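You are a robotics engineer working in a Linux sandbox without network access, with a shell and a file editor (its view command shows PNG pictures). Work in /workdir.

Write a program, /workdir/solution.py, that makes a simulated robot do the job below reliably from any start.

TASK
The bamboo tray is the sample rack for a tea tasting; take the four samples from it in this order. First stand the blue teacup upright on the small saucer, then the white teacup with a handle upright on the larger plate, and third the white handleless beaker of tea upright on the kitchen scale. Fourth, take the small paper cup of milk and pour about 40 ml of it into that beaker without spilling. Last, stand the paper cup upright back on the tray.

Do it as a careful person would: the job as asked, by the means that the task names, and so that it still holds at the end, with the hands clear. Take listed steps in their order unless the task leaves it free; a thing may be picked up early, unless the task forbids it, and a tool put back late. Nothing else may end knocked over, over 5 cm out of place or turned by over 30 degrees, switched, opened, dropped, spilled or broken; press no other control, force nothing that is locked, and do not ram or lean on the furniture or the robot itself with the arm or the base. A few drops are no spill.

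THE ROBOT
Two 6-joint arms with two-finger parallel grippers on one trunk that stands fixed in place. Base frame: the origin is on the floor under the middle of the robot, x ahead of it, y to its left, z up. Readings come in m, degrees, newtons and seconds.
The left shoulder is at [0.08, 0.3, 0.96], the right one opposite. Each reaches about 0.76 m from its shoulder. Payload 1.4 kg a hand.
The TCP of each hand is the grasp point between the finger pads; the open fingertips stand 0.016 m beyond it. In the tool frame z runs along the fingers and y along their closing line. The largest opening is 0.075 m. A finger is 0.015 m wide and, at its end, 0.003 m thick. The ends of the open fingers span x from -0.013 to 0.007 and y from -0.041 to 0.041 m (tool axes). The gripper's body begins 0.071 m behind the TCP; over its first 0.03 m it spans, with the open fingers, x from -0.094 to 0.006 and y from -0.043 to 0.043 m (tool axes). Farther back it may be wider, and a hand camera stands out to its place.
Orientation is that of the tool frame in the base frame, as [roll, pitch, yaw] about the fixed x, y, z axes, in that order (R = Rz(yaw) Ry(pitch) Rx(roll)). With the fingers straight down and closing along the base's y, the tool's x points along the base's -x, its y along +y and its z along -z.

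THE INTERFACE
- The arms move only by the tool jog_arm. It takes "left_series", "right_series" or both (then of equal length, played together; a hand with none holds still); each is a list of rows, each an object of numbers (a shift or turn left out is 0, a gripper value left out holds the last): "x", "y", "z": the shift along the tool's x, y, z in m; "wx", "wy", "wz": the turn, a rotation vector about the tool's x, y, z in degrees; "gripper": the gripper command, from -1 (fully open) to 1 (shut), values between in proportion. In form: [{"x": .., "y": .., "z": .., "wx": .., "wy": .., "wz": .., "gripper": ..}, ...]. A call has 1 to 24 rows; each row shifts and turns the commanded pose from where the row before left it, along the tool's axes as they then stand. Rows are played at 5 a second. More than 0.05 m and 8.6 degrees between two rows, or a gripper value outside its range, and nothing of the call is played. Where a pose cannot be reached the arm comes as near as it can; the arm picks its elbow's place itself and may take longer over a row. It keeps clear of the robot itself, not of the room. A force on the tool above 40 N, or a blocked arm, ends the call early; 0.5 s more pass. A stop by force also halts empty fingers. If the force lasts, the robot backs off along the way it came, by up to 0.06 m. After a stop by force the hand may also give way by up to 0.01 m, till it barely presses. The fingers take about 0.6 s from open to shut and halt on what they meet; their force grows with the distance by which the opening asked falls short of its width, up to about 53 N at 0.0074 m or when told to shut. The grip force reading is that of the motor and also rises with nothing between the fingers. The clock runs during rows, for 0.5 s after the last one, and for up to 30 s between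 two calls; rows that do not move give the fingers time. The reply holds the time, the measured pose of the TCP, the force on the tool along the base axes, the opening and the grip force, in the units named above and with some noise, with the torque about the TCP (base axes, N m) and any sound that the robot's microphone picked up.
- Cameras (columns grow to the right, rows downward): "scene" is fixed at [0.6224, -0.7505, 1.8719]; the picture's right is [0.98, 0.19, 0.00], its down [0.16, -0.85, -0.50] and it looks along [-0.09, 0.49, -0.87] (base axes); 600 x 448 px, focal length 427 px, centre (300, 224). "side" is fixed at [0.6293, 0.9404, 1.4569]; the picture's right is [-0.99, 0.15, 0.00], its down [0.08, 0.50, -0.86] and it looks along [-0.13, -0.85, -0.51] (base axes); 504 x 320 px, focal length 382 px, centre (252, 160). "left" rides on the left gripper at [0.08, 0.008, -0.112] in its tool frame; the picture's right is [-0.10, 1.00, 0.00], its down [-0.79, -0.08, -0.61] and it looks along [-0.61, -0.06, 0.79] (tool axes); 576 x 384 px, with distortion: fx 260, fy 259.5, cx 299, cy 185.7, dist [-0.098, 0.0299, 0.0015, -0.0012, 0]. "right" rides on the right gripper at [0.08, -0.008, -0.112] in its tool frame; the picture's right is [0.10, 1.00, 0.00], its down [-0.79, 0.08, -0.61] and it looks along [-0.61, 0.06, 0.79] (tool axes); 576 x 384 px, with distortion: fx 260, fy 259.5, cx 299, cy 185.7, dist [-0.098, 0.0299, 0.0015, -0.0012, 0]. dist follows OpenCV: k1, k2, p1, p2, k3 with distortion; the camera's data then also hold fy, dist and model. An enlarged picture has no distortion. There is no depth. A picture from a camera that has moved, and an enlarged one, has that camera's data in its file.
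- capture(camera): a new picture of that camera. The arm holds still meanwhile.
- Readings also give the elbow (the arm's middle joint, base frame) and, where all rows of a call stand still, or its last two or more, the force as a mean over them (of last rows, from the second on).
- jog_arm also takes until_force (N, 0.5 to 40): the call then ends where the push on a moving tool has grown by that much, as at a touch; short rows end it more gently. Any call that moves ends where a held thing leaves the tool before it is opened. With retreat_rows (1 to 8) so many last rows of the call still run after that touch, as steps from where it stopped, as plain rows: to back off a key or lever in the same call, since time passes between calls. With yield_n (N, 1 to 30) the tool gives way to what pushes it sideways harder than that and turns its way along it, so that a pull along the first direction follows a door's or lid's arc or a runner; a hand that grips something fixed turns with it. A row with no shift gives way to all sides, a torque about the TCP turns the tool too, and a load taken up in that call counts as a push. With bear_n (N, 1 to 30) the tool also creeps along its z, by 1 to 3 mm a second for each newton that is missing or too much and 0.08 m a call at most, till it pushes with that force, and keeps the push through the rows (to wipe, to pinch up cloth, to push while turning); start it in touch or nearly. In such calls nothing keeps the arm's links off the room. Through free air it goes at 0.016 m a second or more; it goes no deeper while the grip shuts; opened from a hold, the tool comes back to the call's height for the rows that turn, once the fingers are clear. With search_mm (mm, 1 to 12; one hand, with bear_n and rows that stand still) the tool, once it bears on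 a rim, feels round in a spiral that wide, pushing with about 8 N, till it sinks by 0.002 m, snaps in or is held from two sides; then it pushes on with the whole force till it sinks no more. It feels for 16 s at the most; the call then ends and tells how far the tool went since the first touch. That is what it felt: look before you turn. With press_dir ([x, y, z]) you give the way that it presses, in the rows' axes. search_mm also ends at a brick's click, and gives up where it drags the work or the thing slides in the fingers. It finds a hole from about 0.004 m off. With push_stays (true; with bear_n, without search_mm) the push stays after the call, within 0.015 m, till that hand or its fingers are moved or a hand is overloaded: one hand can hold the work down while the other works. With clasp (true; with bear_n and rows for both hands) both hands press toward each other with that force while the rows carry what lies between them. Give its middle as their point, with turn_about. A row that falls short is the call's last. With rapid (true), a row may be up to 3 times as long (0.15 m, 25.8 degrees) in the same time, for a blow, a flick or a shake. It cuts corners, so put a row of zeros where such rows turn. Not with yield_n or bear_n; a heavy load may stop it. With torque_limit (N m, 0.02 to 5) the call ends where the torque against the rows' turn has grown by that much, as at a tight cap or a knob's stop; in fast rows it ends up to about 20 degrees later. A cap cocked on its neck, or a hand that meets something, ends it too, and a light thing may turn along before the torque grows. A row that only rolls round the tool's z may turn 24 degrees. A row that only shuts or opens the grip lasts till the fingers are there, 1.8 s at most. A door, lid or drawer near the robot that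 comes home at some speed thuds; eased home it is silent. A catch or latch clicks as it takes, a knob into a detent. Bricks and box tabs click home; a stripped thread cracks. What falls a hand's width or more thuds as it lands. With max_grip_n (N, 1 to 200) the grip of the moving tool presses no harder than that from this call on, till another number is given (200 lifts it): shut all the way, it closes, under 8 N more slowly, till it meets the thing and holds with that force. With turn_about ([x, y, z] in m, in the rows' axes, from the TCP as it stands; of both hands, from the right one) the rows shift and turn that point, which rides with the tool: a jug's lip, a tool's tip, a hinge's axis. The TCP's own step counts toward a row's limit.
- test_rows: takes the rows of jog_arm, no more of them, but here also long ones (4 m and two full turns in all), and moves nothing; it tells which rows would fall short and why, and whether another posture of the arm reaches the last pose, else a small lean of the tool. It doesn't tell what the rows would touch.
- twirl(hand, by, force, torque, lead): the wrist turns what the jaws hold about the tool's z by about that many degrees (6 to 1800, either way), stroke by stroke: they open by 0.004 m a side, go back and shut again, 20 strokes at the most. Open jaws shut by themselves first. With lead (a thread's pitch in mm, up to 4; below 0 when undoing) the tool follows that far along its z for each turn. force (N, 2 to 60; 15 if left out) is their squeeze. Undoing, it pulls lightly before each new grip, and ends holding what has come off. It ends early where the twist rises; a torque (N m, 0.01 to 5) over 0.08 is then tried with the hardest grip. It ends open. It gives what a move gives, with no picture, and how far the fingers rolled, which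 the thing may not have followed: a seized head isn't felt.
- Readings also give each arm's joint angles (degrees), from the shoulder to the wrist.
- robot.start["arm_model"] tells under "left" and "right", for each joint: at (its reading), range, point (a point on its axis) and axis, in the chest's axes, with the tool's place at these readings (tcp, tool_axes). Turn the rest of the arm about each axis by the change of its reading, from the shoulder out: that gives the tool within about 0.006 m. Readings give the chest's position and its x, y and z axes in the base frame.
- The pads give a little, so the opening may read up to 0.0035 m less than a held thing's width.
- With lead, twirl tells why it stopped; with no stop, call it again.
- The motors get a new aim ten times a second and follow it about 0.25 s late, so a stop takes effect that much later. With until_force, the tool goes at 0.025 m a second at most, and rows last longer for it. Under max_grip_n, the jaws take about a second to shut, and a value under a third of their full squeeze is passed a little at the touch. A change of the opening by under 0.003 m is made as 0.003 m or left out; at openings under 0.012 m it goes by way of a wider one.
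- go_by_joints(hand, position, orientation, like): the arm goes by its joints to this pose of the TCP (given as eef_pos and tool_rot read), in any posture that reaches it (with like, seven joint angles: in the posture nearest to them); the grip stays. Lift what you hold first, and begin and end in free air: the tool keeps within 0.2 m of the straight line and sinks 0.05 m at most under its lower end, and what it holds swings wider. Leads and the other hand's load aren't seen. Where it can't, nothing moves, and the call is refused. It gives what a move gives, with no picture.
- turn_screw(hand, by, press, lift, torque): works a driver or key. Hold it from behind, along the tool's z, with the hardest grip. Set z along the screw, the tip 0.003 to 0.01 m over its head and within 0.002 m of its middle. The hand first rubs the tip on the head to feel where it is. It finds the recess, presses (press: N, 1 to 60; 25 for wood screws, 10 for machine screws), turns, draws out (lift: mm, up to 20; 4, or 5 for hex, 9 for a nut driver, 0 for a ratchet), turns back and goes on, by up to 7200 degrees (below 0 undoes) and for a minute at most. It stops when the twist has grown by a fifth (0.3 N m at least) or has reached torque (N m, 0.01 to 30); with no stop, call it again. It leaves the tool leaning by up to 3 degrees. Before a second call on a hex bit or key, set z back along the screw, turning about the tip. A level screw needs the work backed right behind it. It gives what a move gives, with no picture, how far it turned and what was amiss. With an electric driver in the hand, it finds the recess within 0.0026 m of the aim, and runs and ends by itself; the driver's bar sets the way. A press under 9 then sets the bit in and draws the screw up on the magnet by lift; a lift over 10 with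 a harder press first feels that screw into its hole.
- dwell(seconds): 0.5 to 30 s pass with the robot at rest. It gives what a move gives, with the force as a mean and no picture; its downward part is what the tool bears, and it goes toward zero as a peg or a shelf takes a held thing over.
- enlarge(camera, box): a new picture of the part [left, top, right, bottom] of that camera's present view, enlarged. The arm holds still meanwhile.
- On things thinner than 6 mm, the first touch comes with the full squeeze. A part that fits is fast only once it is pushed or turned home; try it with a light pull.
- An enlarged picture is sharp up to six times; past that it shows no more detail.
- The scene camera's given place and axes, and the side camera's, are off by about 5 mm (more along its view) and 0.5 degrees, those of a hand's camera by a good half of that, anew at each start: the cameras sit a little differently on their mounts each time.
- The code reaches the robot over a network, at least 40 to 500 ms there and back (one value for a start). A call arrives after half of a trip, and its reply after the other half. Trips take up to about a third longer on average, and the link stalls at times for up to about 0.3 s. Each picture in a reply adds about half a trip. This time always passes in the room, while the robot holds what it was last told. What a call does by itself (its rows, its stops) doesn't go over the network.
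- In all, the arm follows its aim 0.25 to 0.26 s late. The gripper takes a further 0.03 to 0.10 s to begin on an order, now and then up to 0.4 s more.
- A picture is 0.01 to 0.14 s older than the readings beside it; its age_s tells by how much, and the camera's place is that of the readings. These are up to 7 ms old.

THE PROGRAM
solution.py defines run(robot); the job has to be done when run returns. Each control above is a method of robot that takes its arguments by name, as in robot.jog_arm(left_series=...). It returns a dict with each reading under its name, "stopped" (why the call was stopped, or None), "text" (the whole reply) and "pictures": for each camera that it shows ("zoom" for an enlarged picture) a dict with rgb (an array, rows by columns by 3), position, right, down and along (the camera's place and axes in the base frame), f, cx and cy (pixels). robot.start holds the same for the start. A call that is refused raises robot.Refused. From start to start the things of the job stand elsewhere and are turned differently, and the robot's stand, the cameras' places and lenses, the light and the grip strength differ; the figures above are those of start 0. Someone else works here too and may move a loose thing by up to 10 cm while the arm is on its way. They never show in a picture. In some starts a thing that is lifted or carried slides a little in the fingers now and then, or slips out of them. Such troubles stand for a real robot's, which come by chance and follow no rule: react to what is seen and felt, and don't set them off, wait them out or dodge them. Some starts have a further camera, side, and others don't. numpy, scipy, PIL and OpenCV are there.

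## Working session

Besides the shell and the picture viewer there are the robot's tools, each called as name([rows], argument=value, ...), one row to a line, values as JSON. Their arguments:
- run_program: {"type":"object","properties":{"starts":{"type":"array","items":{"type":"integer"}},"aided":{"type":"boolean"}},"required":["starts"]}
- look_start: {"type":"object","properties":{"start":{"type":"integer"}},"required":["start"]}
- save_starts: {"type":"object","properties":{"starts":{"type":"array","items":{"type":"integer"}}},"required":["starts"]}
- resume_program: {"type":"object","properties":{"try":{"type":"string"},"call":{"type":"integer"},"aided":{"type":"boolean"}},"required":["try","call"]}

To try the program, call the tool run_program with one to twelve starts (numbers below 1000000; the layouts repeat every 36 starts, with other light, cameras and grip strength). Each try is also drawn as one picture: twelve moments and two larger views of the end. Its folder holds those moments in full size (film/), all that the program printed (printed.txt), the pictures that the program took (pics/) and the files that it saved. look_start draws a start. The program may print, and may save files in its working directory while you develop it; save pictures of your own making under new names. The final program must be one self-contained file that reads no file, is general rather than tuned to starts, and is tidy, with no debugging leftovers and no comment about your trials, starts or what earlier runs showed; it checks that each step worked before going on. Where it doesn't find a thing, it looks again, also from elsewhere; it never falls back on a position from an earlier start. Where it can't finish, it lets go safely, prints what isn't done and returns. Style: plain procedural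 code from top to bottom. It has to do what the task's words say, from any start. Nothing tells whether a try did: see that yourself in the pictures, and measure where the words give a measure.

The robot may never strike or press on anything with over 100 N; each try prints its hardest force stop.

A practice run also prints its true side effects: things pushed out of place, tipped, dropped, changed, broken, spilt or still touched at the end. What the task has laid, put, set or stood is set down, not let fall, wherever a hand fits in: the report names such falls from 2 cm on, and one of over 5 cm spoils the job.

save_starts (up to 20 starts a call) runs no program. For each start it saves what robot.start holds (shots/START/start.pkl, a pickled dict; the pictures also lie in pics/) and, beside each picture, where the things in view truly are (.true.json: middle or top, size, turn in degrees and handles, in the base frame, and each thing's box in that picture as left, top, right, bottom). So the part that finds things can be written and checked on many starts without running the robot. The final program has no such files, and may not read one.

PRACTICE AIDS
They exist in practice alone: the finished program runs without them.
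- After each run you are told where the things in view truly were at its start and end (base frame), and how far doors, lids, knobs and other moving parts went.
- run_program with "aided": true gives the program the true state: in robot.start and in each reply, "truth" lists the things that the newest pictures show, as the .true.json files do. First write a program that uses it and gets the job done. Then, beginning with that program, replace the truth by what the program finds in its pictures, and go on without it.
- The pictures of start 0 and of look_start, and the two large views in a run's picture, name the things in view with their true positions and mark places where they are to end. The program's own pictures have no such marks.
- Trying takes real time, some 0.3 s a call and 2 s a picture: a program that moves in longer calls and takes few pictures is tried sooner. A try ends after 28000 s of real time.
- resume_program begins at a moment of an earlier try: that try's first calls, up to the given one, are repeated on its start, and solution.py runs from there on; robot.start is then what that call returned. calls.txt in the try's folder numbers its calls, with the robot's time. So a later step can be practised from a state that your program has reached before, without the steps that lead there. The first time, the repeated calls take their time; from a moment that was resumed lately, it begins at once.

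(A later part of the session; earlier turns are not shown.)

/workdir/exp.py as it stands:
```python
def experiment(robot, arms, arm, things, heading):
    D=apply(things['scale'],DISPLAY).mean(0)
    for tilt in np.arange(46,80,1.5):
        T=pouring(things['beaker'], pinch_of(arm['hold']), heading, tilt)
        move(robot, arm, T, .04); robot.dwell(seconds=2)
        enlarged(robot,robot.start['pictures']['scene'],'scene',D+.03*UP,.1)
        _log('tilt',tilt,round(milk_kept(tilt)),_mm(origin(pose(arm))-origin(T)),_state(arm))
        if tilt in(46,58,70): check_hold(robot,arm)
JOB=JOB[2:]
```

```bash
cd /workdir && ls && cat build.sh && wc -l p*.py dbg.py exp.py && cat p1_base.py p2_vision.py
```

```text
build.sh
core.py
cstat.py
dbg.py
ed.py
exp.py
mont.py
old
ov.py
p1_base.py
p2_vision.py
p3_plan.py
p4_arm.py
p5_job.py
pics
runs
shots
solution.py
start0
t1.py
tdet.py
tplan.py
tr.py
v
cd /workdir; cat p1_base.py p2_vision.py p3_plan.py p4_arm.py p5_job.py "$@" > solution.py; python3 -m pyflakes solution.py 2>/dev/null; python3 -c "import solution"
  100 p1_base.py
  312 p2_vision.py
  205 p3_plan.py
  228 p4_arm.py
  141 p5_job.py
   83 dbg.py
    9 exp.py
 1078 total
"""Serve a tea tasting: three cups go from the tray to their places, then 40 ml of milk into the beaker.

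Every cup is carried by a pinch of its rim. A fixed camera finds the things, the hand's camera guides the
fingers, and the scale's display meters the milk. Lengths are in metres, and a pose is a 4 x 4 matrix.
"""
import cv2
import numpy as np
from scipy.ndimage import map_coordinates
from scipy.spatial.transform import Rotation

UP = np.array([0.0, 0.0, 1.0])
COUNTER = .91

# Round things as (radius, height) from foot to rim; flat things as half length, half width, corner radius, height.
TEACUP = [(.022, 0), (.022, .006), (.0255, .009), (.0325, .015), (.037, .022), (.040, .030), (.0415, .039),
          (.0425, .050), (.043, .061)]
PROFILE = {
    'blue teacup': TEACUP,
    'white teacup': TEACUP,
    'beaker': [(.040, 0), (.0435, .003), (.045, .009), (.0457, .040), (.0465, .0775)],
    'paper cup': [(.0266, 0), (.0374, .094), (.0392, .0965)],
    'saucer': [(.061, .0155)],
    'plate': [(.0992, .0195)],
}
SLAB = {'scale': (.085, .110, .020, .018), 'tray': (.181, .159, .030, .016)}
CUPS = ('blue teacup', 'beaker', 'white teacup', 'paper cup')
THINGS = CUPS + ('plate', 'saucer', 'tray', 'scale')
HANDLE = np.array([[.052, 0, .052], [.062, 0, .049], [.066, 0, .040], [.061, 0, .030], [.050, 0, .024]])

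# For what a cup may stand on: the height of its seat, and how far from the middle a cup may stand.
SEAT = {'saucer': (.004, .012), 'plate': (.006, .035), 'scale': (.018, .040), 'tray': (.006, .100)}


# ---------------------------------------------------------------- geometry

def unit(v):
    return v / np.linalg.norm(v, axis=-1, keepdims=True)


def spin(vectors):
    vectors = np.asarray(vectors, float)
    return Rotation.from_rotvec(vectors.reshape(-1, 3)).as_matrix().reshape(vectors.shape + (3,))


def spin_about(axis, degrees):
    return spin(np.radians(degrees)[..., None] * np.eye(3)['xyz'.index(axis)])


def turn_of(R):
    return Rotation.from_matrix(R).as_rotvec()


def frame(position=(0, 0, 0), R=np.eye(3)):
    position = np.asarray(position, float)
    T = np.zeros(np.broadcast_shapes(position.shape[:-1], R.shape[:-2]) + (4, 4))
    T[..., :3, :3], T[..., :3, 3], T[..., 3, 3] = R, position, 1
    return T


def origin(T):
    return T[..., :3, 3]


def axes(T):
    return T[..., :3, :3]


def shifted(T, shift):
    return frame(origin(T) + shift, axes(T))


def apply(T, points):
    return points @ np.swapaxes(axes(T), -1, -2) + origin(T)[..., None, :]


def heading_of(v):
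    return np.degrees(np.arctan2(v[..., 1], v[..., 0]))


def tilt_of(T):
    return np.degrees(np.arccos(np.clip(T[2, 2], -1, 1)))


def apart(A, B):
    return np.linalg.norm((origin(A) - origin(B))[..., :2], axis=-1)


def tool_axes(heading, pitch):
    """The tool pointing along a heading and so many degrees below level, with its fingers side by side."""
    return spin_about('z', heading) @ spin_about('y', pitch + 90)


def grid(*values):
    return [v.ravel() for v in np.meshgrid(*values, indexing='ij')]


def circle(count):
    angles = np.arange(count) * 2 * np.pi / count
    return np.column_stack([np.cos(angles), np.sin(angles), 0 * angles])


# ---------------------------------------------------------------- pictures

DISPLAY = np.array([[-.031, -.074, .018], [.031, -.074, .018], [.031, -.098, .018], [-.031, -.098, .018]])
RANDOM = np.random.default_rng(0)


def project(pic, points):
    seen = (points - pic['position']) @ np.column_stack([pic['right'], pic['down'], pic['along']])
    x, y = np.moveaxis(seen[..., :2] / np.maximum(seen[..., 2:], .01), -1, 0)
    if 'dist' in pic:
        k1, k2, p1, p2 = pic['dist'][:4]
        r = np.minimum(x * x + y * y, 4)
        g = 1 + k1 * r + k2 * r * r
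        x, y = x * g + 2 * p1 * x * y + p2 * (r + 2 * x * x), y * g + p1 * (r + 2 * y * y) + 2 * p2 * x * y
    return np.stack([pic['cx'] - .5 + pic['f'] * x, pic['cy'] - .5 + pic.get('fy', pic['f']) * y], -1)


def rays(pic, pixels):
    K = np.array([[pic['f'], 0, pic['cx'] - .5], [0, pic.get('fy', pic['f']), pic['cy'] - .5], [0, 0, 1]])
    x = cv2.undistortPoints(np.array(pixels, float).reshape(-1, 1, 2), K,
                            np.array(pic.get('dist', np.zeros(5)), float)).reshape(-1, 2)
    return unit(pic['along'] + x[:, :1] * pic['right'] + x[:, 1:] * pic['down'])


def sample(image, pixels):
    return map_coordinates(image, [pixels[..., 1], pixels[..., 0]], order=1, mode='nearest')


def prepared(pic):
    """Add a picture's brightness and hues, with its whitest part taken as white, and a mask of what is in view."""
    rgb = cv2.GaussianBlur(pic['rgb'].astype(np.float32), (0, 0), .7) + 12
    pale = rgb[::2, ::2].min(2)
    white = rgb[::2, ::2][pale >= np.percentile(pale, 97)].mean(0)
    r, g, b = np.moveaxis(rgb / white, -1, 0)
    clear = np.zeros(r.shape, bool)
    clear[3:-3, 3:-3] = True
    return dict(pic, features=np.dstack([.7 * np.log((r + g + b) / 3), np.log(r / b), 1.5 * np.log(r / g)]), clear=clear)


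def masked(pic, bodies):
    """The picture without what these convex bodies hide."""
    hidden = np.zeros(pic['clear'].shape, np.uint8)
    for body in bodies:
        if ((body - pic['position']) @ pic['along']).min() > .01:
            cv2.fillConvexPoly(hidden, cv2.convexHull(project(pic, body).round().astype(np.int32)), 1)
    return dict(pic, clear=pic['clear'] & (cv2.dilate(hidden, np.ones((7, 7), np.uint8)) == 0))


def cup_points(name):
    """Points all over a cup, in its own frame."""
    radii, heights = np.transpose(PROFILE[name])
    rings = [circle(12) * np.interp(h, heights, radii) + h * UP for h in np.linspace(0, heights[-1], 5)]
    return np.vstack(rings + [HANDLE] * ('teacup' in name))


def cells(pic, pixels):
    h, w = pic['clear'].shape
    return (pixels[..., 1] + .5).clip(0, h - 1).astype(int), (pixels[..., 0] + .5).clip(0, w - 1).astype(int)


def colour_map(pic, name):
    """How well each pixel's colour suits a thing, from 0 to 1."""
    light, warm, red = np.moveaxis(pic['features'] / [.7, 1, 1.5], -1, 0)
    grey = np.interp(warm, [-.45, -.25, .24, .38], [0, 1, 1, 0])
    if name == 'blue teacup':
        suits = np.interp(warm, [-.45, -.2], [1, 0])
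    elif name == 'tray':
        suits = np.interp(warm, [.1, .22], [0, 1]) * np.interp(red, [.14, .21], [1, 0])
    elif name == 'scale':
        suits = grey * np.interp(light, [-1.1, -.6], [1, .5])
    else:
        suits = grey * np.interp(light, [-1.2, -.8], [0, 1])
    return np.where(pic['clear'], suits, .4)


def edge_map(pic, blur):
    """The products of each pixel's gradients: xx, xy and yy."""
    smooth = cv2.GaussianBlur(pic['features'], (0, 0), blur)
    gx, gy = (cv2.Sobel(smooth, -1, *d, scale=blur * .4) for d in ((1, 0), (0, 1)))
    return [cv2.transform(product, np.ones((1, 3))) for product in (gx * gx, gx * gy, gy * gy)]


def slab_outline(name):
    a, b, r, h = SLAB[name]
    points, tangents = [], []
    for normal in circle(4):
        tangent, half = np.cross(UP, normal), np.array([a, b, 0])
        points += [normal * half + t * tangent * (half - r) + (h - .002) * UP for t in np.linspace(-.95, .95, 10)]
        tangents += [tangent] * 10
    if name == 'scale':
        for p, q, count in zip(DISPLAY, np.roll(DISPLAY, -1, 0), (4, 2, 4, 2)):
            points += [p + (q - p) * (i + .5) / count for i in range(count)]
            tangents += [unit(q - p)] * count
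    return np.array(points), np.array(tangents)


def outline(name, eye):
    """Points and tangents of the edges that a thing shows to an eye, in the thing's own frame."""
    if name in SLAB:
        return slab_outline(name)
    profile = np.array(PROFILE[name])
    facing, distance = np.arctan2(eye[1], eye[0]), np.hypot(eye[0], eye[1])
    r, h = profile[-1]
    near, low = np.linspace(-1.2, 1.2, 14), np.linspace(-1, 1, 9)
    if name not in CUPS:
        rings = [(r, h, np.linspace(0, 2 * np.pi, 48, endpoint=False))]
    else:
        steep = np.arctan2(eye[2] - profile[:, 1], distance * np.cos(low)[:, None] - profile[:, 0])
        rings = [(*profile[steep.argmax(1)].T, low)]
        rings.append((r - .0025 * np.clip(5 * (eye[2] - h) / distance, 0, 1), h, near))
        if eye[2] > h:
            rings.append((r, h, np.linspace(1.45, 2 * np.pi - 1.45, 24)))
    points, tangents = [], []
    for r, h, angles in rings:
        c, s = np.cos(facing + angles), np.sin(facing + angles)
        points.append(np.column_stack([r * c, r * s, h + 0 * c]))
        tangents.append(np.column_stack([-s, c, 0 * c]))
    for (r0, h0), (r1, h1) in zip(profile, profile[1:]):
        slope = (r1 - r0) / (h1 - h0)
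        graze = (r0 + slope * (eye[2] - h0)) / distance
        if h1 < .01 or h1 - h0 < .004 or abs(graze) > .9:
            continue
        count = max(1, int((h1 - h0) / .005))
        t = (np.arange(count)[:, None] + .5) / count
        for angle in facing + np.array([-1, 1]) * np.arccos(graze):
            out = np.array([np.cos(angle), np.sin(angle), 0])
            points.append((r0 + t * (r1 - r0)) * out + (h0 + t * (h1 - h0)) * UP)
            tangents.append(np.tile(slope * out + UP, (count, 1)))
    return np.vstack(points), np.vstack(tangents)


def surface(name, eye):
    """Points where a thing shows its own colour to an eye, and points round a flat thing where it doesn't."""
    if name in SLAB:
        a, b, _, h = SLAB[name]
        square = circle(12) / np.abs(circle(12)).max(1, keepdims=True)
        return square * [a - .028, b - .04, 0] + h / 2 * UP, square * [a + .025, b + .025, 0]
    radii, heights = np.transpose(PROFILE[name])
    if name not in CUPS:
        return circle(12) * .75 * radii[-1] + .7 * heights[-1] * UP, circle(12) * (radii[-1] + .025)
    angles, parts = grid(heading_of(eye) + np.linspace(-45, 45, 4), [.45, .6, .75])
    out = spin_about('z', angles)[:, :, 0]
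    return out * np.interp(parts * heights[-1], heights, radii)[:, None] + parts[:, None] * heights[-1] * UP, None


def eye_of(pic, T):
    return (pic['position'] - origin(T)) @ axes(T)


def drawn(pic, T, points, tangents):
    """An outline's pixels and its normals in a picture."""
    pixels = project(pic, apply(T, points))
    step = project(pic, apply(T, points + 1e-4 * tangents)) - pixels + 1e-9
    return pixels, unit(step[..., ::-1] * [1, -1])


def edge_strength(pic, edges, pixels, normals):
    """How clearly an edge with these normals runs through these pixels, from 0 to 1."""
    at, (c, s) = cells(pic, pixels), np.moveaxis(normals, -1, 0)
    xx, xy, yy = (product[at] for product in edges)
    across = c * c * xx + 2 * c * s * xy + s * s * yy
    edge = np.maximum(np.sqrt(np.abs(across)) - np.sqrt(np.abs(xx + yy - across)), 0)
    return np.where(pic['clear'][at], edge / (edge + .12), .3)


def match(pic, name, poses, colours, edges):
    """How well the picture shows a thing at each of these poses, by its colour and its outline."""
    eyes = np.einsum('ni,nij->nj', pic['position'] - origin(poses), axes(poses))
    eye = np.median([np.hypot(eyes[:, 0], eyes[:, 1]), 0 * eyes[:, 1], eyes[:, 2]], axis=1)
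    if name not in SLAB:
        poses = poses @ frame(R=spin_about('z', heading_of(eyes)))
    inside, outside = surface(name, eye)
    score = .5 * colours[cells(pic, project(pic, apply(poses, inside)))].mean(-1)
    likely = score >= .6 * score.max()
    if outside is not None:
        score[likely] -= .3 * colours[cells(pic, project(pic, apply(poses[likely], outside)))].mean(-1)
    score[likely] += edge_strength(pic, edges, *drawn(pic, poses[likely], *outline(name, eye))).mean(-1)
    return score


def nudged(T, pivot, steps):
    """Poses that differ from T by these shifts and turns, which are given in the frame pivot."""
    return pivot @ frame(steps[:, :3], spin(steps[:, 3:])) @ np.linalg.inv(pivot) @ T


def search(pic, name, T, pivot, spread):
    """The pose near T that the picture shows best, by ever narrower sampling, and its score."""
    colours, tries = colour_map(pic, name), RANDOM.normal(size=(2400, 6))
    size = np.max(spread[:3]) * pic['f'] / np.linalg.norm(origin(T) - pic['position'])
    for part in (.4, .2, .1, .05):
        poses = nudged(T, pivot, tries * spread)
        score = match(pic, name, poses, colours, edge_map(pic, np.clip(size * part / 2, 1.2, 5)))
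        score -= .005 * (tries ** 2 * (spread > 0)).sum(1)
        tries = np.repeat(tries[np.argsort(-score)[:30]], 30, axis=0) + part * RANDOM.normal(size=(900, 6))
    return poses[score.argmax()], score.max()


def refine(pic, name, T0, pivot, spread):
    """Fit the outline to the edges; gives the pose, the part of the edges that agree and the part in view."""
    T, v = T0, np.zeros(6)
    for reach in (5, 4, 3, 3):
        points, tangents = outline(name, eye_of(pic, T))
        pixels, normals = drawn(pic, T, points, tangents)
        s = np.arange(-reach - 1, reach + 1.1, .5)
        across = pixels[:, None] + s[:, None] * normals[:, None]
        strip = np.dstack([sample(pic['features'][..., i], across) for i in range(3)])
        rise = np.linalg.norm(strip[:, 4:] - strip[:, :-4], axis=2)
        i = (rise / (rise + .3) * np.exp(-.6 * (s[2:-2] / reach) ** 2))[:, 1:-1].argmax(1) + 1
        a, b, c = (rise[np.arange(len(i)), i + k] for k in (-1, 0, 1))
        offset = s[i + 2] + .5 * np.clip((a - c) / (2 * np.minimum(a - 2 * b + c, -1e-6)), -1, 1)
        edges, seen = pixels + offset[:, None] * normals, pic['clear'][cells(pic, pixels)]
        weight = seen * np.clip((b - .02) / .08, 0, 1)
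        for _ in range(4):
            poses = nudged(T0, pivot, (v + 1e-3 * np.eye(7, 6, -1)) * spread)
            errors = ((project(pic, apply(poses, points)) - edges) * normals).sum(-1)
            T, error, J = poses[0], errors[0], (errors[1:] - errors[0]) / 1e-3
            w = weight / (1 + (error / (.25 * reach)) ** 2) / 2
            v = v - np.linalg.solve((J * w) @ J.T + np.eye(6), J @ (w * error) + v)
    agreeing = (np.abs(error) < 1.3) & (weight > .3)
    return T, agreeing.sum() / max(seen.sum(), 1), seen.mean()


def lies_on(things, goal, position, margin=0):
    local = (position - origin(things[goal])) @ axes(things[goal])
    if goal in SLAB:
        return np.all(np.abs(local[:2]) < np.array(SLAB[goal][:2]) - margin)
    return np.hypot(*local[:2]) < PROFILE[goal][-1][0] - margin


def standing(pic, things, name, T):
    """Slide a pose along the line of sight until the thing stands on whatever lies under it."""
    top = (SLAB.get(name) or PROFILE[name][-1])[-1]
    sight = origin(T) + top * UP - pic['position']
    for goal, (seat, _) in SEAT.items():
        seated = shifted(T, sight * (COUNTER + seat - T[2, 3]) / sight[2])
        if name in CUPS and goal in things and lies_on(things, goal, origin(seated)):
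            return seated
    return shifted(T, sight * (COUNTER - T[2, 3]) / sight[2])


def locate(pic, things, name, T):
    """The score and the pose of a standing thing near T; the score is 0 if the picture doesn't show it there."""
    spread = np.array([.008, .008, .001, 0, 0, .06 * (name in SLAB)])
    T, score = search(pic, name, T, T, spread)
    T, agreement, seen = refine(pic, name, T, T, spread + [0, 0, .008, 0, 0, 0])
    sure = agreement > .6 and seen > .35 and score > .45 + (.2 if name == 'tray' else .4) * seen
    return (score + agreement / 2) * sure, standing(pic, things, name, T)


def find(pic, known, name, last):
    """Search the counter for a thing, clear of the known ones and not far from where it last was, if it has been."""
    step, turns = (.016, 20) if name in SLAB else (.005, 1)
    x, y, turn = grid(np.arange(.33, .9, step), np.arange(-.65, .7, step), np.arange(turns) * 180 / turns)
    poses = frame(np.column_stack([x, y, 0 * x + COUNTER + .006 * (name in CUPS)]), spin_about('z', turn))
    if last is not None:
        poses = poses[apart(poses, last) < .15]
    for other, T in known.items():
        if (other in CUPS) == (name in CUPS):
            poses = poses[apart(poses, T) > (.06 if name in CUPS else .13)]
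    score = match(pic, name, poses, colour_map(pic, name), edge_map(pic, np.clip(step * pic['f'] / 2.5, 1.2, 3)))
    fits = []
    for _ in range(3):
        best = poses[score.argmax()]
        score[apart(poses, best) < .03] = 0
        for turn in {'scale': (0, 180), 'tray': (0, 90)}.get(name, (0,)):
            fits.append(locate(pic, known, name, best @ frame(R=spin_about('z', turn))))
    return max(fits, key=lambda fit: fit[0])


def cup_bodies(things):
    return [apply(T, cup_points(name)[:60]) for name, T in things.items() if name in CUPS]


def without(things, *names):
    return {name: T for name, T in things.items() if name not in names}


def turned_to_handle(pic, things, name):
    """A teacup's pose with its x axis towards the handle."""
    T, pic = things[name], masked(pic, cup_bodies(without(things, name)))
    turned = T @ frame(R=spin_about('z', np.arange(0, 360, 3)))
    pixels, normals = drawn(pic, turned, HANDLE, np.gradient(HANDLE, axis=0))
    half = .0045 * pic['f'] / np.linalg.norm(origin(T) - pic['position'])
    edges, at = edge_map(pic, max(.8, half / 4)), cells(pic, pixels)
    sides = np.minimum(*(edge_strength(pic, edges, pixels + side * half * normals, normals) for side in (-1, 1)))
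    score = colour_map(pic, name)[at] * (sides + .15) - .18
    behind = turned[:, :2, 0] @ (pic['position'] - origin(T))[:2] < 0
    hidden = ~masked(pic, cup_bodies({name: T}))['clear'][at] & behind[:, None]
    return turned[np.where(hidden, 0, score).sum(1).argmax()]


def recognise(pic, things, names):
    """Update these things from a picture, each where it last stood or else elsewhere; gives those not seen."""
    lost = []
    for name in names:
        view = pic if name in CUPS else masked(pic, cup_bodies(things))
        score, T = locate(view, things, name, things[name]) if name in things else (0, None)
        if score:
            things[name] = T
        else:
            lost.append(name)
    for name in list(lost):
        known = without(things, *lost)
        score, T = find(masked(pic, cup_bodies(known)), known, name, things.get(name))
        if score:
            things[name] = T
            lost.remove(name)
    for name in set(names) - set(lost):
        things[name] = standing(pic, things, name, things[name])
    return lost
```

```bash
cd /workdir && cat p3_plan.py p4_arm.py
```

```text
# ---------------------------------------------------------------- planning

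# The hand as spheres (x, y, z, radius) in the tool's frame: fingers, body and wrist, the camera on its rod.
FINGER = np.array([[.002, .022, .010, .007], [-.002, .024, -.005, .011], [-.008, .026, -.025, .016],
                   [-.012, .028, -.050, .020], [-.045, .028, -.055, .020], [-.075, .025, -.075, .025],
                   [-.015, .025, -.085, .025]])
HAND = np.vstack([FINGER, FINGER * [1, -1, 1, 1],
                  [[-.044, 0, -.100, .045], [-.044, 0, -.166, .040], [-.044, 0, -.240, .040],
                   [.020, 0, -.124, .008], [.050, 0, -.124, .008], [.087, 0, -.124, .019]]])
# For each cup: how far the fingertips may reach into it, and how far its weight pulls the arm down.
DIP = {'blue teacup': .022, 'white teacup': .022, 'beaker': .028, 'paper cup': .027}
SAG = {'blue teacup': .030, 'white teacup': .030, 'beaker': .036, 'paper cup': .014}
CARRY_HEIGHT = COUNTER + .035


def outward(arm, points):
    return unit((points - arm['base']) * [1, 1, 0])


def radius_of(arm, points):
    return np.linalg.norm((points - arm['base'])[..., :2], axis=-1)


def nominal_trim(name):
    """What has to be added to a command to bear a cup: a shift and a turn, along the arm, to its left and up."""
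    return SAG.get(name, 0) * np.array([[.15, 0, 1], [0, -2.6, 0]])


def aim(arm, tools, trim):
    """The commands that bring the soft arm to these poses; the trim swings with the arm and grows with its reach."""
    swing = spin_about('z', heading_of(origin(tools) - arm['base']))
    shift = swing @ trim[0] * (radius_of(arm, origin(tools))[..., None] / .6) ** 2
    return frame(origin(tools) - arm['shift'] + shift, spin(swing @ trim[1]) @ axes(tools) @ arm['lean'].T)


def joint_room(arm, tools):
    """How far the arm is from its nearest limit at these poses; a degree counts as a millimetre."""
    wrist = origin(tools) + axes(tools) @ [-.044, 0, -.1663]
    out = outward(arm, wrist)
    along, left = tools[..., :3, 2], np.cross(UP, out)
    sideways = (along * left).sum(-1)
    hand = np.arctan2(along[..., 2], (along * out).sum(-1))
    u = radius_of(arm, wrist) - .02 - .074 * np.cos(hand)
    v = wrist[..., 2] - arm['base'][2] - .074 * np.sin(hand)
    span = np.hypot(u, v)
    upper = np.arctan2(v, u) + np.arccos(np.clip((.264 ** 2 + span ** 2 - .2523 ** 2) / (.528 * span), -1, 1))
    fore = np.arctan2(v - .264 * np.sin(upper), u - .264 * np.cos(upper))
    roll = np.arccos(np.clip((tools[..., :3, 0] * unit(np.cross(left, along))).sum(-1), -1, 1))
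    angles = np.degrees([np.pi / 2 - upper, upper - fore + .24, fore - hand - .24, np.arcsin(sideways), roll])
    limits = np.reshape([80, 170, 85, 85, 115], (5,) + (1,) * span.ndim)
    return np.minimum(.513 - span, (limits - np.abs(angles)).min(0) / 1000)


def solids(name):
    """A thing as upright rounded boxes: x, y, half length, half width, rounding and height in its own frame."""
    if name == 'tray':
        a, b, _, h = SLAB[name]
        rims = [(s * (a - .008), 0, 0, b - .008, .008, h) for s in (-1, 1)]
        rims += [(0, s * (b - .008), a - .008, 0, .008, h) for s in (-1, 1)]
        return rims + [(0, 0, a, b, 0, SEAT[name][0])]
    if name == 'scale':
        a, b, _, h = SLAB[name]
        return [(0, 0, a, b, 0, h + .003)]
    return [(0, 0, 0, 0, *PROFILE[name][-1])] + [(.055, 0, 0, 0, .014, .057)] * ('teacup' in name)


def clearance(things, centres, radii):
    """The least gap between spheres and the things or the counter."""
    gap = np.maximum(centres[..., 2] - COUNTER, .31 - centres[..., 0])
    for name, T in things.items():
        local = np.moveaxis((centres - origin(T)) @ axes(T), -1, 0)
        for x, y, a, b, r, h in solids(name):
            beside = np.hypot(np.maximum(np.abs(local[0] - x) - a, 0), np.maximum(np.abs(local[1] - y) - b, 0)) - r
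            gap = np.minimum(gap, np.hypot(np.maximum(beside, 0), np.maximum(local[2] - h, 0)))
    return (gap - radii).min(-1)


def loaded_hand(arm):
    """The spheres of the hand and of the cup that it holds."""
    if not arm['load']:
        return HAND
    return np.vstack([HAND, np.pad(apply(arm['hold'], cup_points(arm['load'])), ((0, 0), (0, 1)))])


def risk(arm, things, tools, load=None, spheres=HAND):
    """0 for poses well within reach and clear of everything, growing towards the limits, infinite past them."""
    room = joint_room(arm, aim(arm, tools, arm['trim'] if load == arm['load'] else nominal_trim(load)))
    gap = clearance(things, apply(tools, spheres[:, :3]), spheres[:, 3])
    cost = np.maximum(1 - room / .025, 0) ** 2 + 3 * np.maximum(1 - gap / .025, 0) ** 2
    return np.where((room > 0) & (gap > .002), cost, np.inf)


def pinch(name, side, pitch):
    """The tool's pose on a cup's left (1) or right (-1) rim, in a frame at the cup's foot with x ahead."""
    (r, h), t = PROFILE[name][-1], np.radians(pitch)
    depth = min(.65 * r * np.tan(t) - .007 / np.cos(t), DIP[name] - .016 * np.sin(t) - .007 * np.cos(t))
    return frame([0, side * (r - .003), h - depth], tool_axes(0, pitch))


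def pinch_of(hold):
    """The same for a cup that hangs in the fingers."""
    tool = np.linalg.inv(hold)
    return frame(R=spin_about('z', -heading_of(tool[:3, 2]))) @ tool


def over_rim(tools):
    return shifted(tools, .045 * UP - .02 * unit(tools[..., :3, 2] * [1, 1, 0]))


def plan_pick(arm, things, name, hand):
    """The cost and the tool's pose of the best heading for this pinch."""
    cup, others = things[name], without(things, name)
    turn = np.arange(-45, 46, 5.)
    tools = frame(origin(cup), spin_about('z', heading_of(origin(cup) - arm['base']) + turn)) @ hand
    cost = risk(arm, others, tools) + risk(arm, things, over_rim(tools)) / 2 + (turn / 40) ** 2
    cost += risk(arm, others, shifted(tools, .032 * UP), name)
    if 'teacup' in name:
        handle = apply(cup, HANDLE[:3])
        gap = np.linalg.norm(apply(tools, HAND[:, :3])[:, :, None] - handle, axis=-1) - HAND[:, 3, None]
        cost += 10 * np.maximum(1 - gap.min((1, 2)) / .035, 0) ** 2
    return cost.min(), tools[cost.argmin()]


def seat_of(things, goal):
    """Where a cup's foot belongs on a goal; on the scale that is the middle of the part beyond the display."""
    return origin(things[goal]) + axes(things[goal]) @ [0, .022 * (goal == 'scale'), SEAT[goal][0]]


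def plan_put(arm, things, name, hand, seat, leeway):
    """The cost and the tool's pose of the best way to stand the cup on a seat, or up to leeway short of it."""
    others = without(things, name)
    turn, short, lean = grid(np.arange(-48, 49, 8.), np.linspace(0, leeway, 4), [-3., 0., 3.])
    R = spin_about('z', heading_of(seat - arm['base']) + turn) @ spin_about('y', lean)
    tools = frame(seat - short[:, None] * outward(arm, seat), R) @ hand
    raised = shifted(tools, max(CARRY_HEIGHT - seat[2], .022) * UP)
    cost = risk(arm, others, tools) + risk(arm, others, raised, name)
    cost += risk(arm, others, over_rim(tools)) / 2
    cost += (turn / 50) ** 2 + .7 * (short / leeway) ** 2 + (lean / 4) ** 2
    return cost.min(), tools[cost.argmin()]


def pouring(beaker, hand, heading, tilt):
    """The tool's pose with the paper cup tipped away from the fingers; its lip comes over the beaker as it tips."""
    (r, h), (beaker_r, beaker_h) = PROFILE['paper cup'][-1], PROFILE['beaker'][-1]
    side, wall = np.sign(hand[1, 3]), np.radians(np.minimum(tilt, 80) + 6.5)
    height = np.interp(tilt, [55, 75], [.042, .028])
    beside = np.maximum(.014, beaker_r - (height * np.sin(wall) - .018) / np.cos(wall))
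    lip = frame(np.stack([0 * beside, side * beside, beaker_h + height], -1), spin_about('x', side * tilt))
    return frame(origin(beaker), spin_about('z', heading)) @ lip @ shifted(hand, [0, side * r, -h])


def plan_pour(arm, things, hand):
    """The cost and the heading of the best way to pour."""
    turn = np.arange(-48, 49, 6.)
    headings = heading_of(origin(things['beaker']) - arm['base']) + turn
    tools = pouring(things['beaker'], hand, headings[:, None], np.arange(0, 91, 15.))
    cost = 2 * risk(arm, without(things, 'paper cup'), tools, 'paper cup').max(1) + (turn / 50) ** 2
    return cost.min(), headings[cost.argmin()]


def plan_pinch(arm, things, name, goal, pour):
    """The cost and the tool's pose of the best pinch that also serves for what follows."""
    plans = []
    for side, pitch in zip(*grid([1, -1], np.arange(20, 47, 2))):
        hand = pinch(name, side, pitch)
        cost, tool = plan_pick(arm, things, name, hand)
        if np.isfinite(cost):
            cost += plan_put(arm, things, name, hand, seat_of(things, goal), .7 * SEAT[goal][1])[0]
            cost += plan_pour(arm, things, hand)[0] if pour else 0
        plans.append((cost + ((46 - pitch) / 16) ** 2 + .3 * (side != (-1 if pour else 1)), tool))
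    return min(plans, key=lambda plan: plan[0])


def glide(arm, A, B, parts):
    """Poses at these parts of the way from A to B, swinging about the arm's base."""
    swing = heading_of(origin(B) - arm['base']) - heading_of(origin(A) - arm['base'])
    swung = frame(arm['base'], spin_about('z', np.append(parts, -1) * swing)) @ frame(-arm['base'])
    B = swung[-1] @ B
    parts = np.reshape(parts, (-1, 1))
    R = axes(A) @ spin(parts * turn_of(axes(A).T @ axes(B)))
    return swung[:-1] @ frame(origin(A) + parts * (origin(B) - origin(A)), R)


def plan_route(arm, things, A, B):
    """Poses to pass on the way from A to B: up, in, round, out and down, low and close to the robot if it can be."""
    ends = np.array([A, B])
    radii, out, heights = radius_of(arm, origin(ends)), outward(arm, origin(ends)), origin(ends)[:, 2]
    swings = [radii.max(), radii.mean()] + [r for r in radii.min() - np.array([0, .05, .1, .2]) if r > .26]
    best, spheres = (np.inf, None), loaded_hand(arm)
    for radius, rise, slope in zip(*grid(swings, [0, .008, .018, .03, .05, .075, .1], [0, .5, 1])):
        raised = shifted(ends, (heights.max() + rise - heights)[:, None] * UP)
        drawn_in = shifted(raised, (radius - radii)[:, None] * out)
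        ramps = shifted(ends, (origin(raised) - origin(ends)) * slope)
        poses = [A, ramps[0], drawn_in[0], drawn_in[1], ramps[1], B]
        path = np.concatenate([glide(arm, P, Q, np.linspace(.1, 1, 10)) for P, Q in zip(poses, poses[1:])])
        steps = np.linalg.norm(np.diff(origin(path), axis=0, prepend=[origin(A)]), axis=1)
        moving = steps > 1e-5
        cost = steps.sum() + rise * (30 if arm['load'] else 0) + 4 * max(radius - radii.min(), 0)
        if cost < best[0]:
            cost += 6 * (risk(arm, things, path[moving], arm['load'], spheres) * steps[moving]).sum()
        if cost < best[0]:
            best = cost, poses[1:]
    return best[1]


# ---------------------------------------------------------------- moving

def read_pose(arm):
    reading, side = arm['reading'], arm['side']
    return frame(reading[side + '_eef_pos'],
                 Rotation.from_euler('xyz', reading[side + '_tool_rot'], degrees=True).as_matrix())


def pose(arm):
    """Where the hand truly is: its reading, put right by what its camera has seen."""
    T = read_pose(arm)
    return frame(origin(T) + arm['shift'], axes(T) @ arm['lean'])


def width(arm):
    return arm['reading'][arm['side'] + '_width']


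def new_arm(robot, side):
    arm = {'side': side, 'base': np.array([.06, .3 if side == 'left' else -.3, .96]), 'reading': robot.start,
           'shift': np.array([.002, 0, -.010]), 'lean': spin_about('y', 3.), 'mount': np.zeros(3),
           'trim': nominal_trim(None), 'load': None, 'hold': None}
    arm['command'] = read_pose(arm)
    return arm


def retrim(arm, shift, turn=(0, 0, 0)):
    here = origin(read_pose(arm))
    swing = spin_about('z', heading_of(here - arm['base']))
    arm['trim'] = arm['trim'] + np.array([shift / (radius_of(arm, here) / .6) ** 2, turn]) @ swing


def play(robot, arm, commands):
    """Run the arm through these commanded poses; anything that ends the move early is raised."""
    rows = []
    for step in np.linalg.inv([arm['command'], *commands[:-1]]) @ commands:
        values = np.append(origin(step), np.degrees(turn_of(axes(step))))
        rows.append(dict(zip(('x', 'y', 'z', 'wx', 'wy', 'wz'), values.tolist())))
    reply = arm['reading'] = robot.jog_arm(**{arm['side'] + '_series': rows})
    arm['command'] = commands[-1]
    if reply['stopped'] or 'out of reach' in reply['text']:
        arm['command'] = read_pose(arm)
        raise RuntimeError(f"the {arm['side']} arm stopped short: {reply['stopped'] or 'out of reach'}")


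def move(robot, arm, T, speed=.06, within=None):
    """Glide to a pose; with within, trim the command until the hand rests that close to it."""
    for tries in range(6):
        A, B = arm['command'], aim(arm, T, arm['trim'])
        turn = np.degrees(np.linalg.norm(turn_of(axes(A).T @ axes(B))))
        count = min(int(max(5 * np.linalg.norm(origin(B) - origin(A)) / speed, turn / min(60 * speed, 4.5))) + 1, 24)
        play(robot, arm, glide(arm, A, B, (1 - np.cos(np.pi * np.arange(1, count + 1) / count)) / 2))
        miss = origin(T) - origin(pose(arm))
        if not within or np.linalg.norm(miss) < within or tries == 5:
            return
        if np.linalg.norm(miss) > .05:
            raise RuntimeError(f"the {arm['side']} arm is held back")
        retrim(arm, .9 * miss, .5 * turn_of(axes(T) @ axes(pose(arm)).T))


def travel(robot, arm, things, T, within=None):
    """Go to a pose by a way that is clear of the things."""
    load, last = arm['load'], pose(arm)
    route = plan_route(arm, things, last, T)
    if route is None:
        raise RuntimeError(f"the {arm['side']} arm has no clear way")
    for via in route[:-1]:
        if min(np.abs(via - last).max(), np.abs(via - T).max()) > .003:
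            move(robot, arm, via, .08 if load else .15)
            last = via
    move(robot, arm, T, .07 if load else .1, within)


def grip(robot, arm, opening, force=200):
    rows = [{'gripper': 1 - 2 * opening / .075}, {}, {}]
    arm['reading'] = robot.jog_arm(**{arm['side'] + '_series': rows}, max_grip_n=force)


def drawn_in(arm, heading, height, pitch):
    return frame(arm['base'] + spin_about('z', heading) @ [.27, 0, height], tool_axes(heading, pitch))


def park(robot, arm, things):
    """Draw the hand in and swing it aside, out of the cameras' view of the counter."""
    arm['trim'] = nominal_trim(None)
    travel(robot, arm, things, drawn_in(arm, 30 * np.sign(arm['base'][1]), .14, 35))


# ---------------------------------------------------------------- looking

def arm_bodies(arm):
    """An arm and what it holds, as convex clouds of points."""
    tool, ball = pose(arm), np.vstack([circle(8), UP, -UP])
    centres = apply(tool, HAND[:, :3])
    bodies = [centre + 1.2 * radius * ball for centre, radius in zip(centres, HAND[:, 3])]
    chain = np.array([arm['base'], arm['reading'][arm['side'] + '_elbow'], *centres[[16, 14]]])
    bodies += [np.vstack([a + .05 * ball, b + .05 * ball]) for a, b in zip(chain, chain[1:])]
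    return bodies + (cup_bodies({arm['load']: tool @ arm['hold']}) if arm['load'] else [])


def finger_bodies(arm):
    finger = np.array([[.007, 0, .016], [.007, .003, .016], [-.008, 0, .016], [-.06, 0, -.05], [.007, 0, -.07],
                       [.007, .026, -.07], [.007, .014, -.022]]) + [0, width(arm) / 2, 0]
    return [apply(pose(arm), finger * [1, side, 1]) for side in (-1, 1)]


def as_true(arm, pic):
    """A hand camera's picture with the place and the axes that the camera truly has."""
    read, true = read_pose(arm), pose(arm)
    turned = {axis: axes(true) @ axes(read).T @ pic[axis] for axis in ('right', 'down', 'along')}
    return dict(pic, **turned, position=origin(true) + axes(true) @ (eye_of(pic, read) + arm['mount']))


def hand_picture(robot, arm):
    pic = as_true(arm, robot.capture(camera=arm['side'])['pictures'][arm['side']])
    return masked(prepared(pic), finger_bodies(arm))


def fixed_cameras(robot):
    return [camera for camera in ('scene', 'side') if camera in robot.start['pictures']]


def fixed_picture(robot, arms, camera):
    pic = prepared(robot.capture(camera=camera)['pictures'][camera])
    return masked(pic, [body for arm in arms for body in arm_bodies(arm)])


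def enlarged(robot, pic, camera, point, size):
    """A new picture of what lies within size of a point in a camera's view."""
    h, w = pic['rgb'].shape[:2]
    half = np.array([w / h, 1]) * np.clip(size * pic['f'] / np.linalg.norm(point - pic['position']), h / 12, h / 2)
    middle = np.clip(project(pic, point), half, [w, h] - half)
    return robot.enlarge(camera=camera, box=[*(middle - half).tolist(), *(middle + half).tolist()])['pictures']['zoom']


def calibrate_mount(robot, arm):
    """Find where the hand's camera sits, from the open fingertips seen against the wall."""
    pic, tool = hand_picture(robot, arm), pose(arm)
    tips = np.array([[.007, -.039, .016], [.007, .039, .016]])
    found = []
    for x, y in project(pic, apply(tool, tips)).round().astype(int):
        window = pic['rgb'][y - 16:y + 24, x - 18:x + 18].max(2).astype(np.float32)
        window = cv2.GaussianBlur(cv2.resize(window, None, fx=4, fy=4, interpolation=cv2.INTER_CUBIC), (0, 0), 2)
        dark = window < .4 * np.percentile(window, 5) + .6 * np.percentile(window, 60)
        labels = cv2.connectedComponents(dark.astype(np.uint8))[1]
        rows, columns = np.nonzero(labels == np.bincount(labels[-1], dark[-1]).argmax())
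        found.append([x - 18.375 + columns[rows < rows.min() + 8].mean() / 4, y - 16.5 + rows.min() / 4])
    across = [np.eye(3) - np.outer(ray, ray) for ray in rays(pic, found) @ axes(tool)]
    error = np.linalg.solve(sum(across), across[0] @ tips[0] + across[1] @ tips[1]) - eye_of(pic, tool)
    if np.linalg.norm(error) < .012:
        arm['mount'] = arm['mount'] + error


def wake(robot, arm):
    """Raise a hand from where it starts, calibrate its camera and park it."""
    move(robot, arm, shifted(pose(arm), max(.99 - pose(arm)[2, 3], 0) * UP), .12)
    grip(robot, arm, .075)
    move(robot, arm, drawn_in(arm, 0, .2, 18), .12)
    calibrate_mount(robot, arm)
    grip(robot, arm, .04)
    park(robot, arm, {})


def survey(robot, arms, things, needed):
    """Update all things from the scene camera; look for those of the needed that it misses from elsewhere."""
    held = [arm['load'] for arm in arms]
    lost = [name for name in THINGS if name not in held]
    for camera in ['scene'] + fixed_cameras(robot):
        lost = [name for name in recognise(fixed_picture(robot, arms, camera), things, lost) if name in needed]
        if not lost:
            return
    for arm, heading in [(arm, heading) for heading in (-10, 25) for arm in arms if not arm['load']]:
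        move(robot, arm, drawn_in(arm, heading * np.sign(arm['base'][1]), .22, 55), .12)
        lost = recognise(hand_picture(robot, arm), things, lost)
        park(robot, arm, things)
        if not lost:
            return
    raise RuntimeError('not found: ' + ', '.join(lost))


def stays(robot, arms, things, name):
    """Check with the fixed cameras that a thing is still in its place: True, False, or None if it is hidden."""
    before = things[name]
    for camera in fixed_cameras(robot):
        pic = fixed_picture(robot, arms, camera)
        pic = pic if name in CUPS else masked(pic, cup_bodies(things))
        score, T = locate(pic, things, name, before)
        if score:
            return apart(T, before) < (.006 if camera == 'scene' else .025)
        if pic['clear'][cells(pic, drawn(pic, before, *outline(name, eye_of(pic, before)))[0])].mean() > .6:
            return False
    return None


def sight(pic, name, T, pivot, slack, tilts):
    """The pose of a thing near T in a hand camera's picture, or None if it isn't there."""
    turns = np.radians([*tilts, 0])
    T = search(pic, name, T, pivot, np.array([slack, slack, slack, *turns]))[0]
    T, agreement, seen = refine(pic, name, T, pivot, np.array([.005, .005, .005, *turns / 2]))
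    return T if agreement > .55 and seen > (.55 if name in CUPS else .3) else None


def align(robot, arm, things, name, slack):
    """Put the arm's idea of its own pose right by how its camera sees a standing thing."""
    pic, tool = hand_picture(robot, arm), pose(arm)
    if arm['load']:
        pic = masked(pic, cup_bodies({arm['load']: tool @ arm['hold']}))
    T = sight(pic, name, things[name], shifted(things[name], .03 * UP), slack, (.5, .5) if arm['load'] else (2, 2))
    if T is None:
        return False
    level = spin(np.cross(T[:3, 2], UP))
    arm['lean'] = arm['lean'] @ axes(tool).T @ level @ axes(tool)
    arm['shift'] = arm['shift'] + origin(things[name]) - origin(tool) - level @ (origin(T) - origin(tool))
    return True


def check_hold(robot, arm):
    """See how the cup hangs in the fingers now; it swings aside more readily than fore and aft."""
    if width(arm) < .002:
        raise RuntimeError(f"the {arm['load']} is not in the fingers")
    tool = pose(arm)
    pivot = tool @ frame(R=axes(pinch_of(arm['hold'])).T)
    T = sight(hand_picture(robot, arm), arm['load'], tool @ arm['hold'], pivot, .003, (4, 1.5))
    if T is not None:
        arm['hold'] = np.linalg.inv(tool) @ T
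    return T is not None
```

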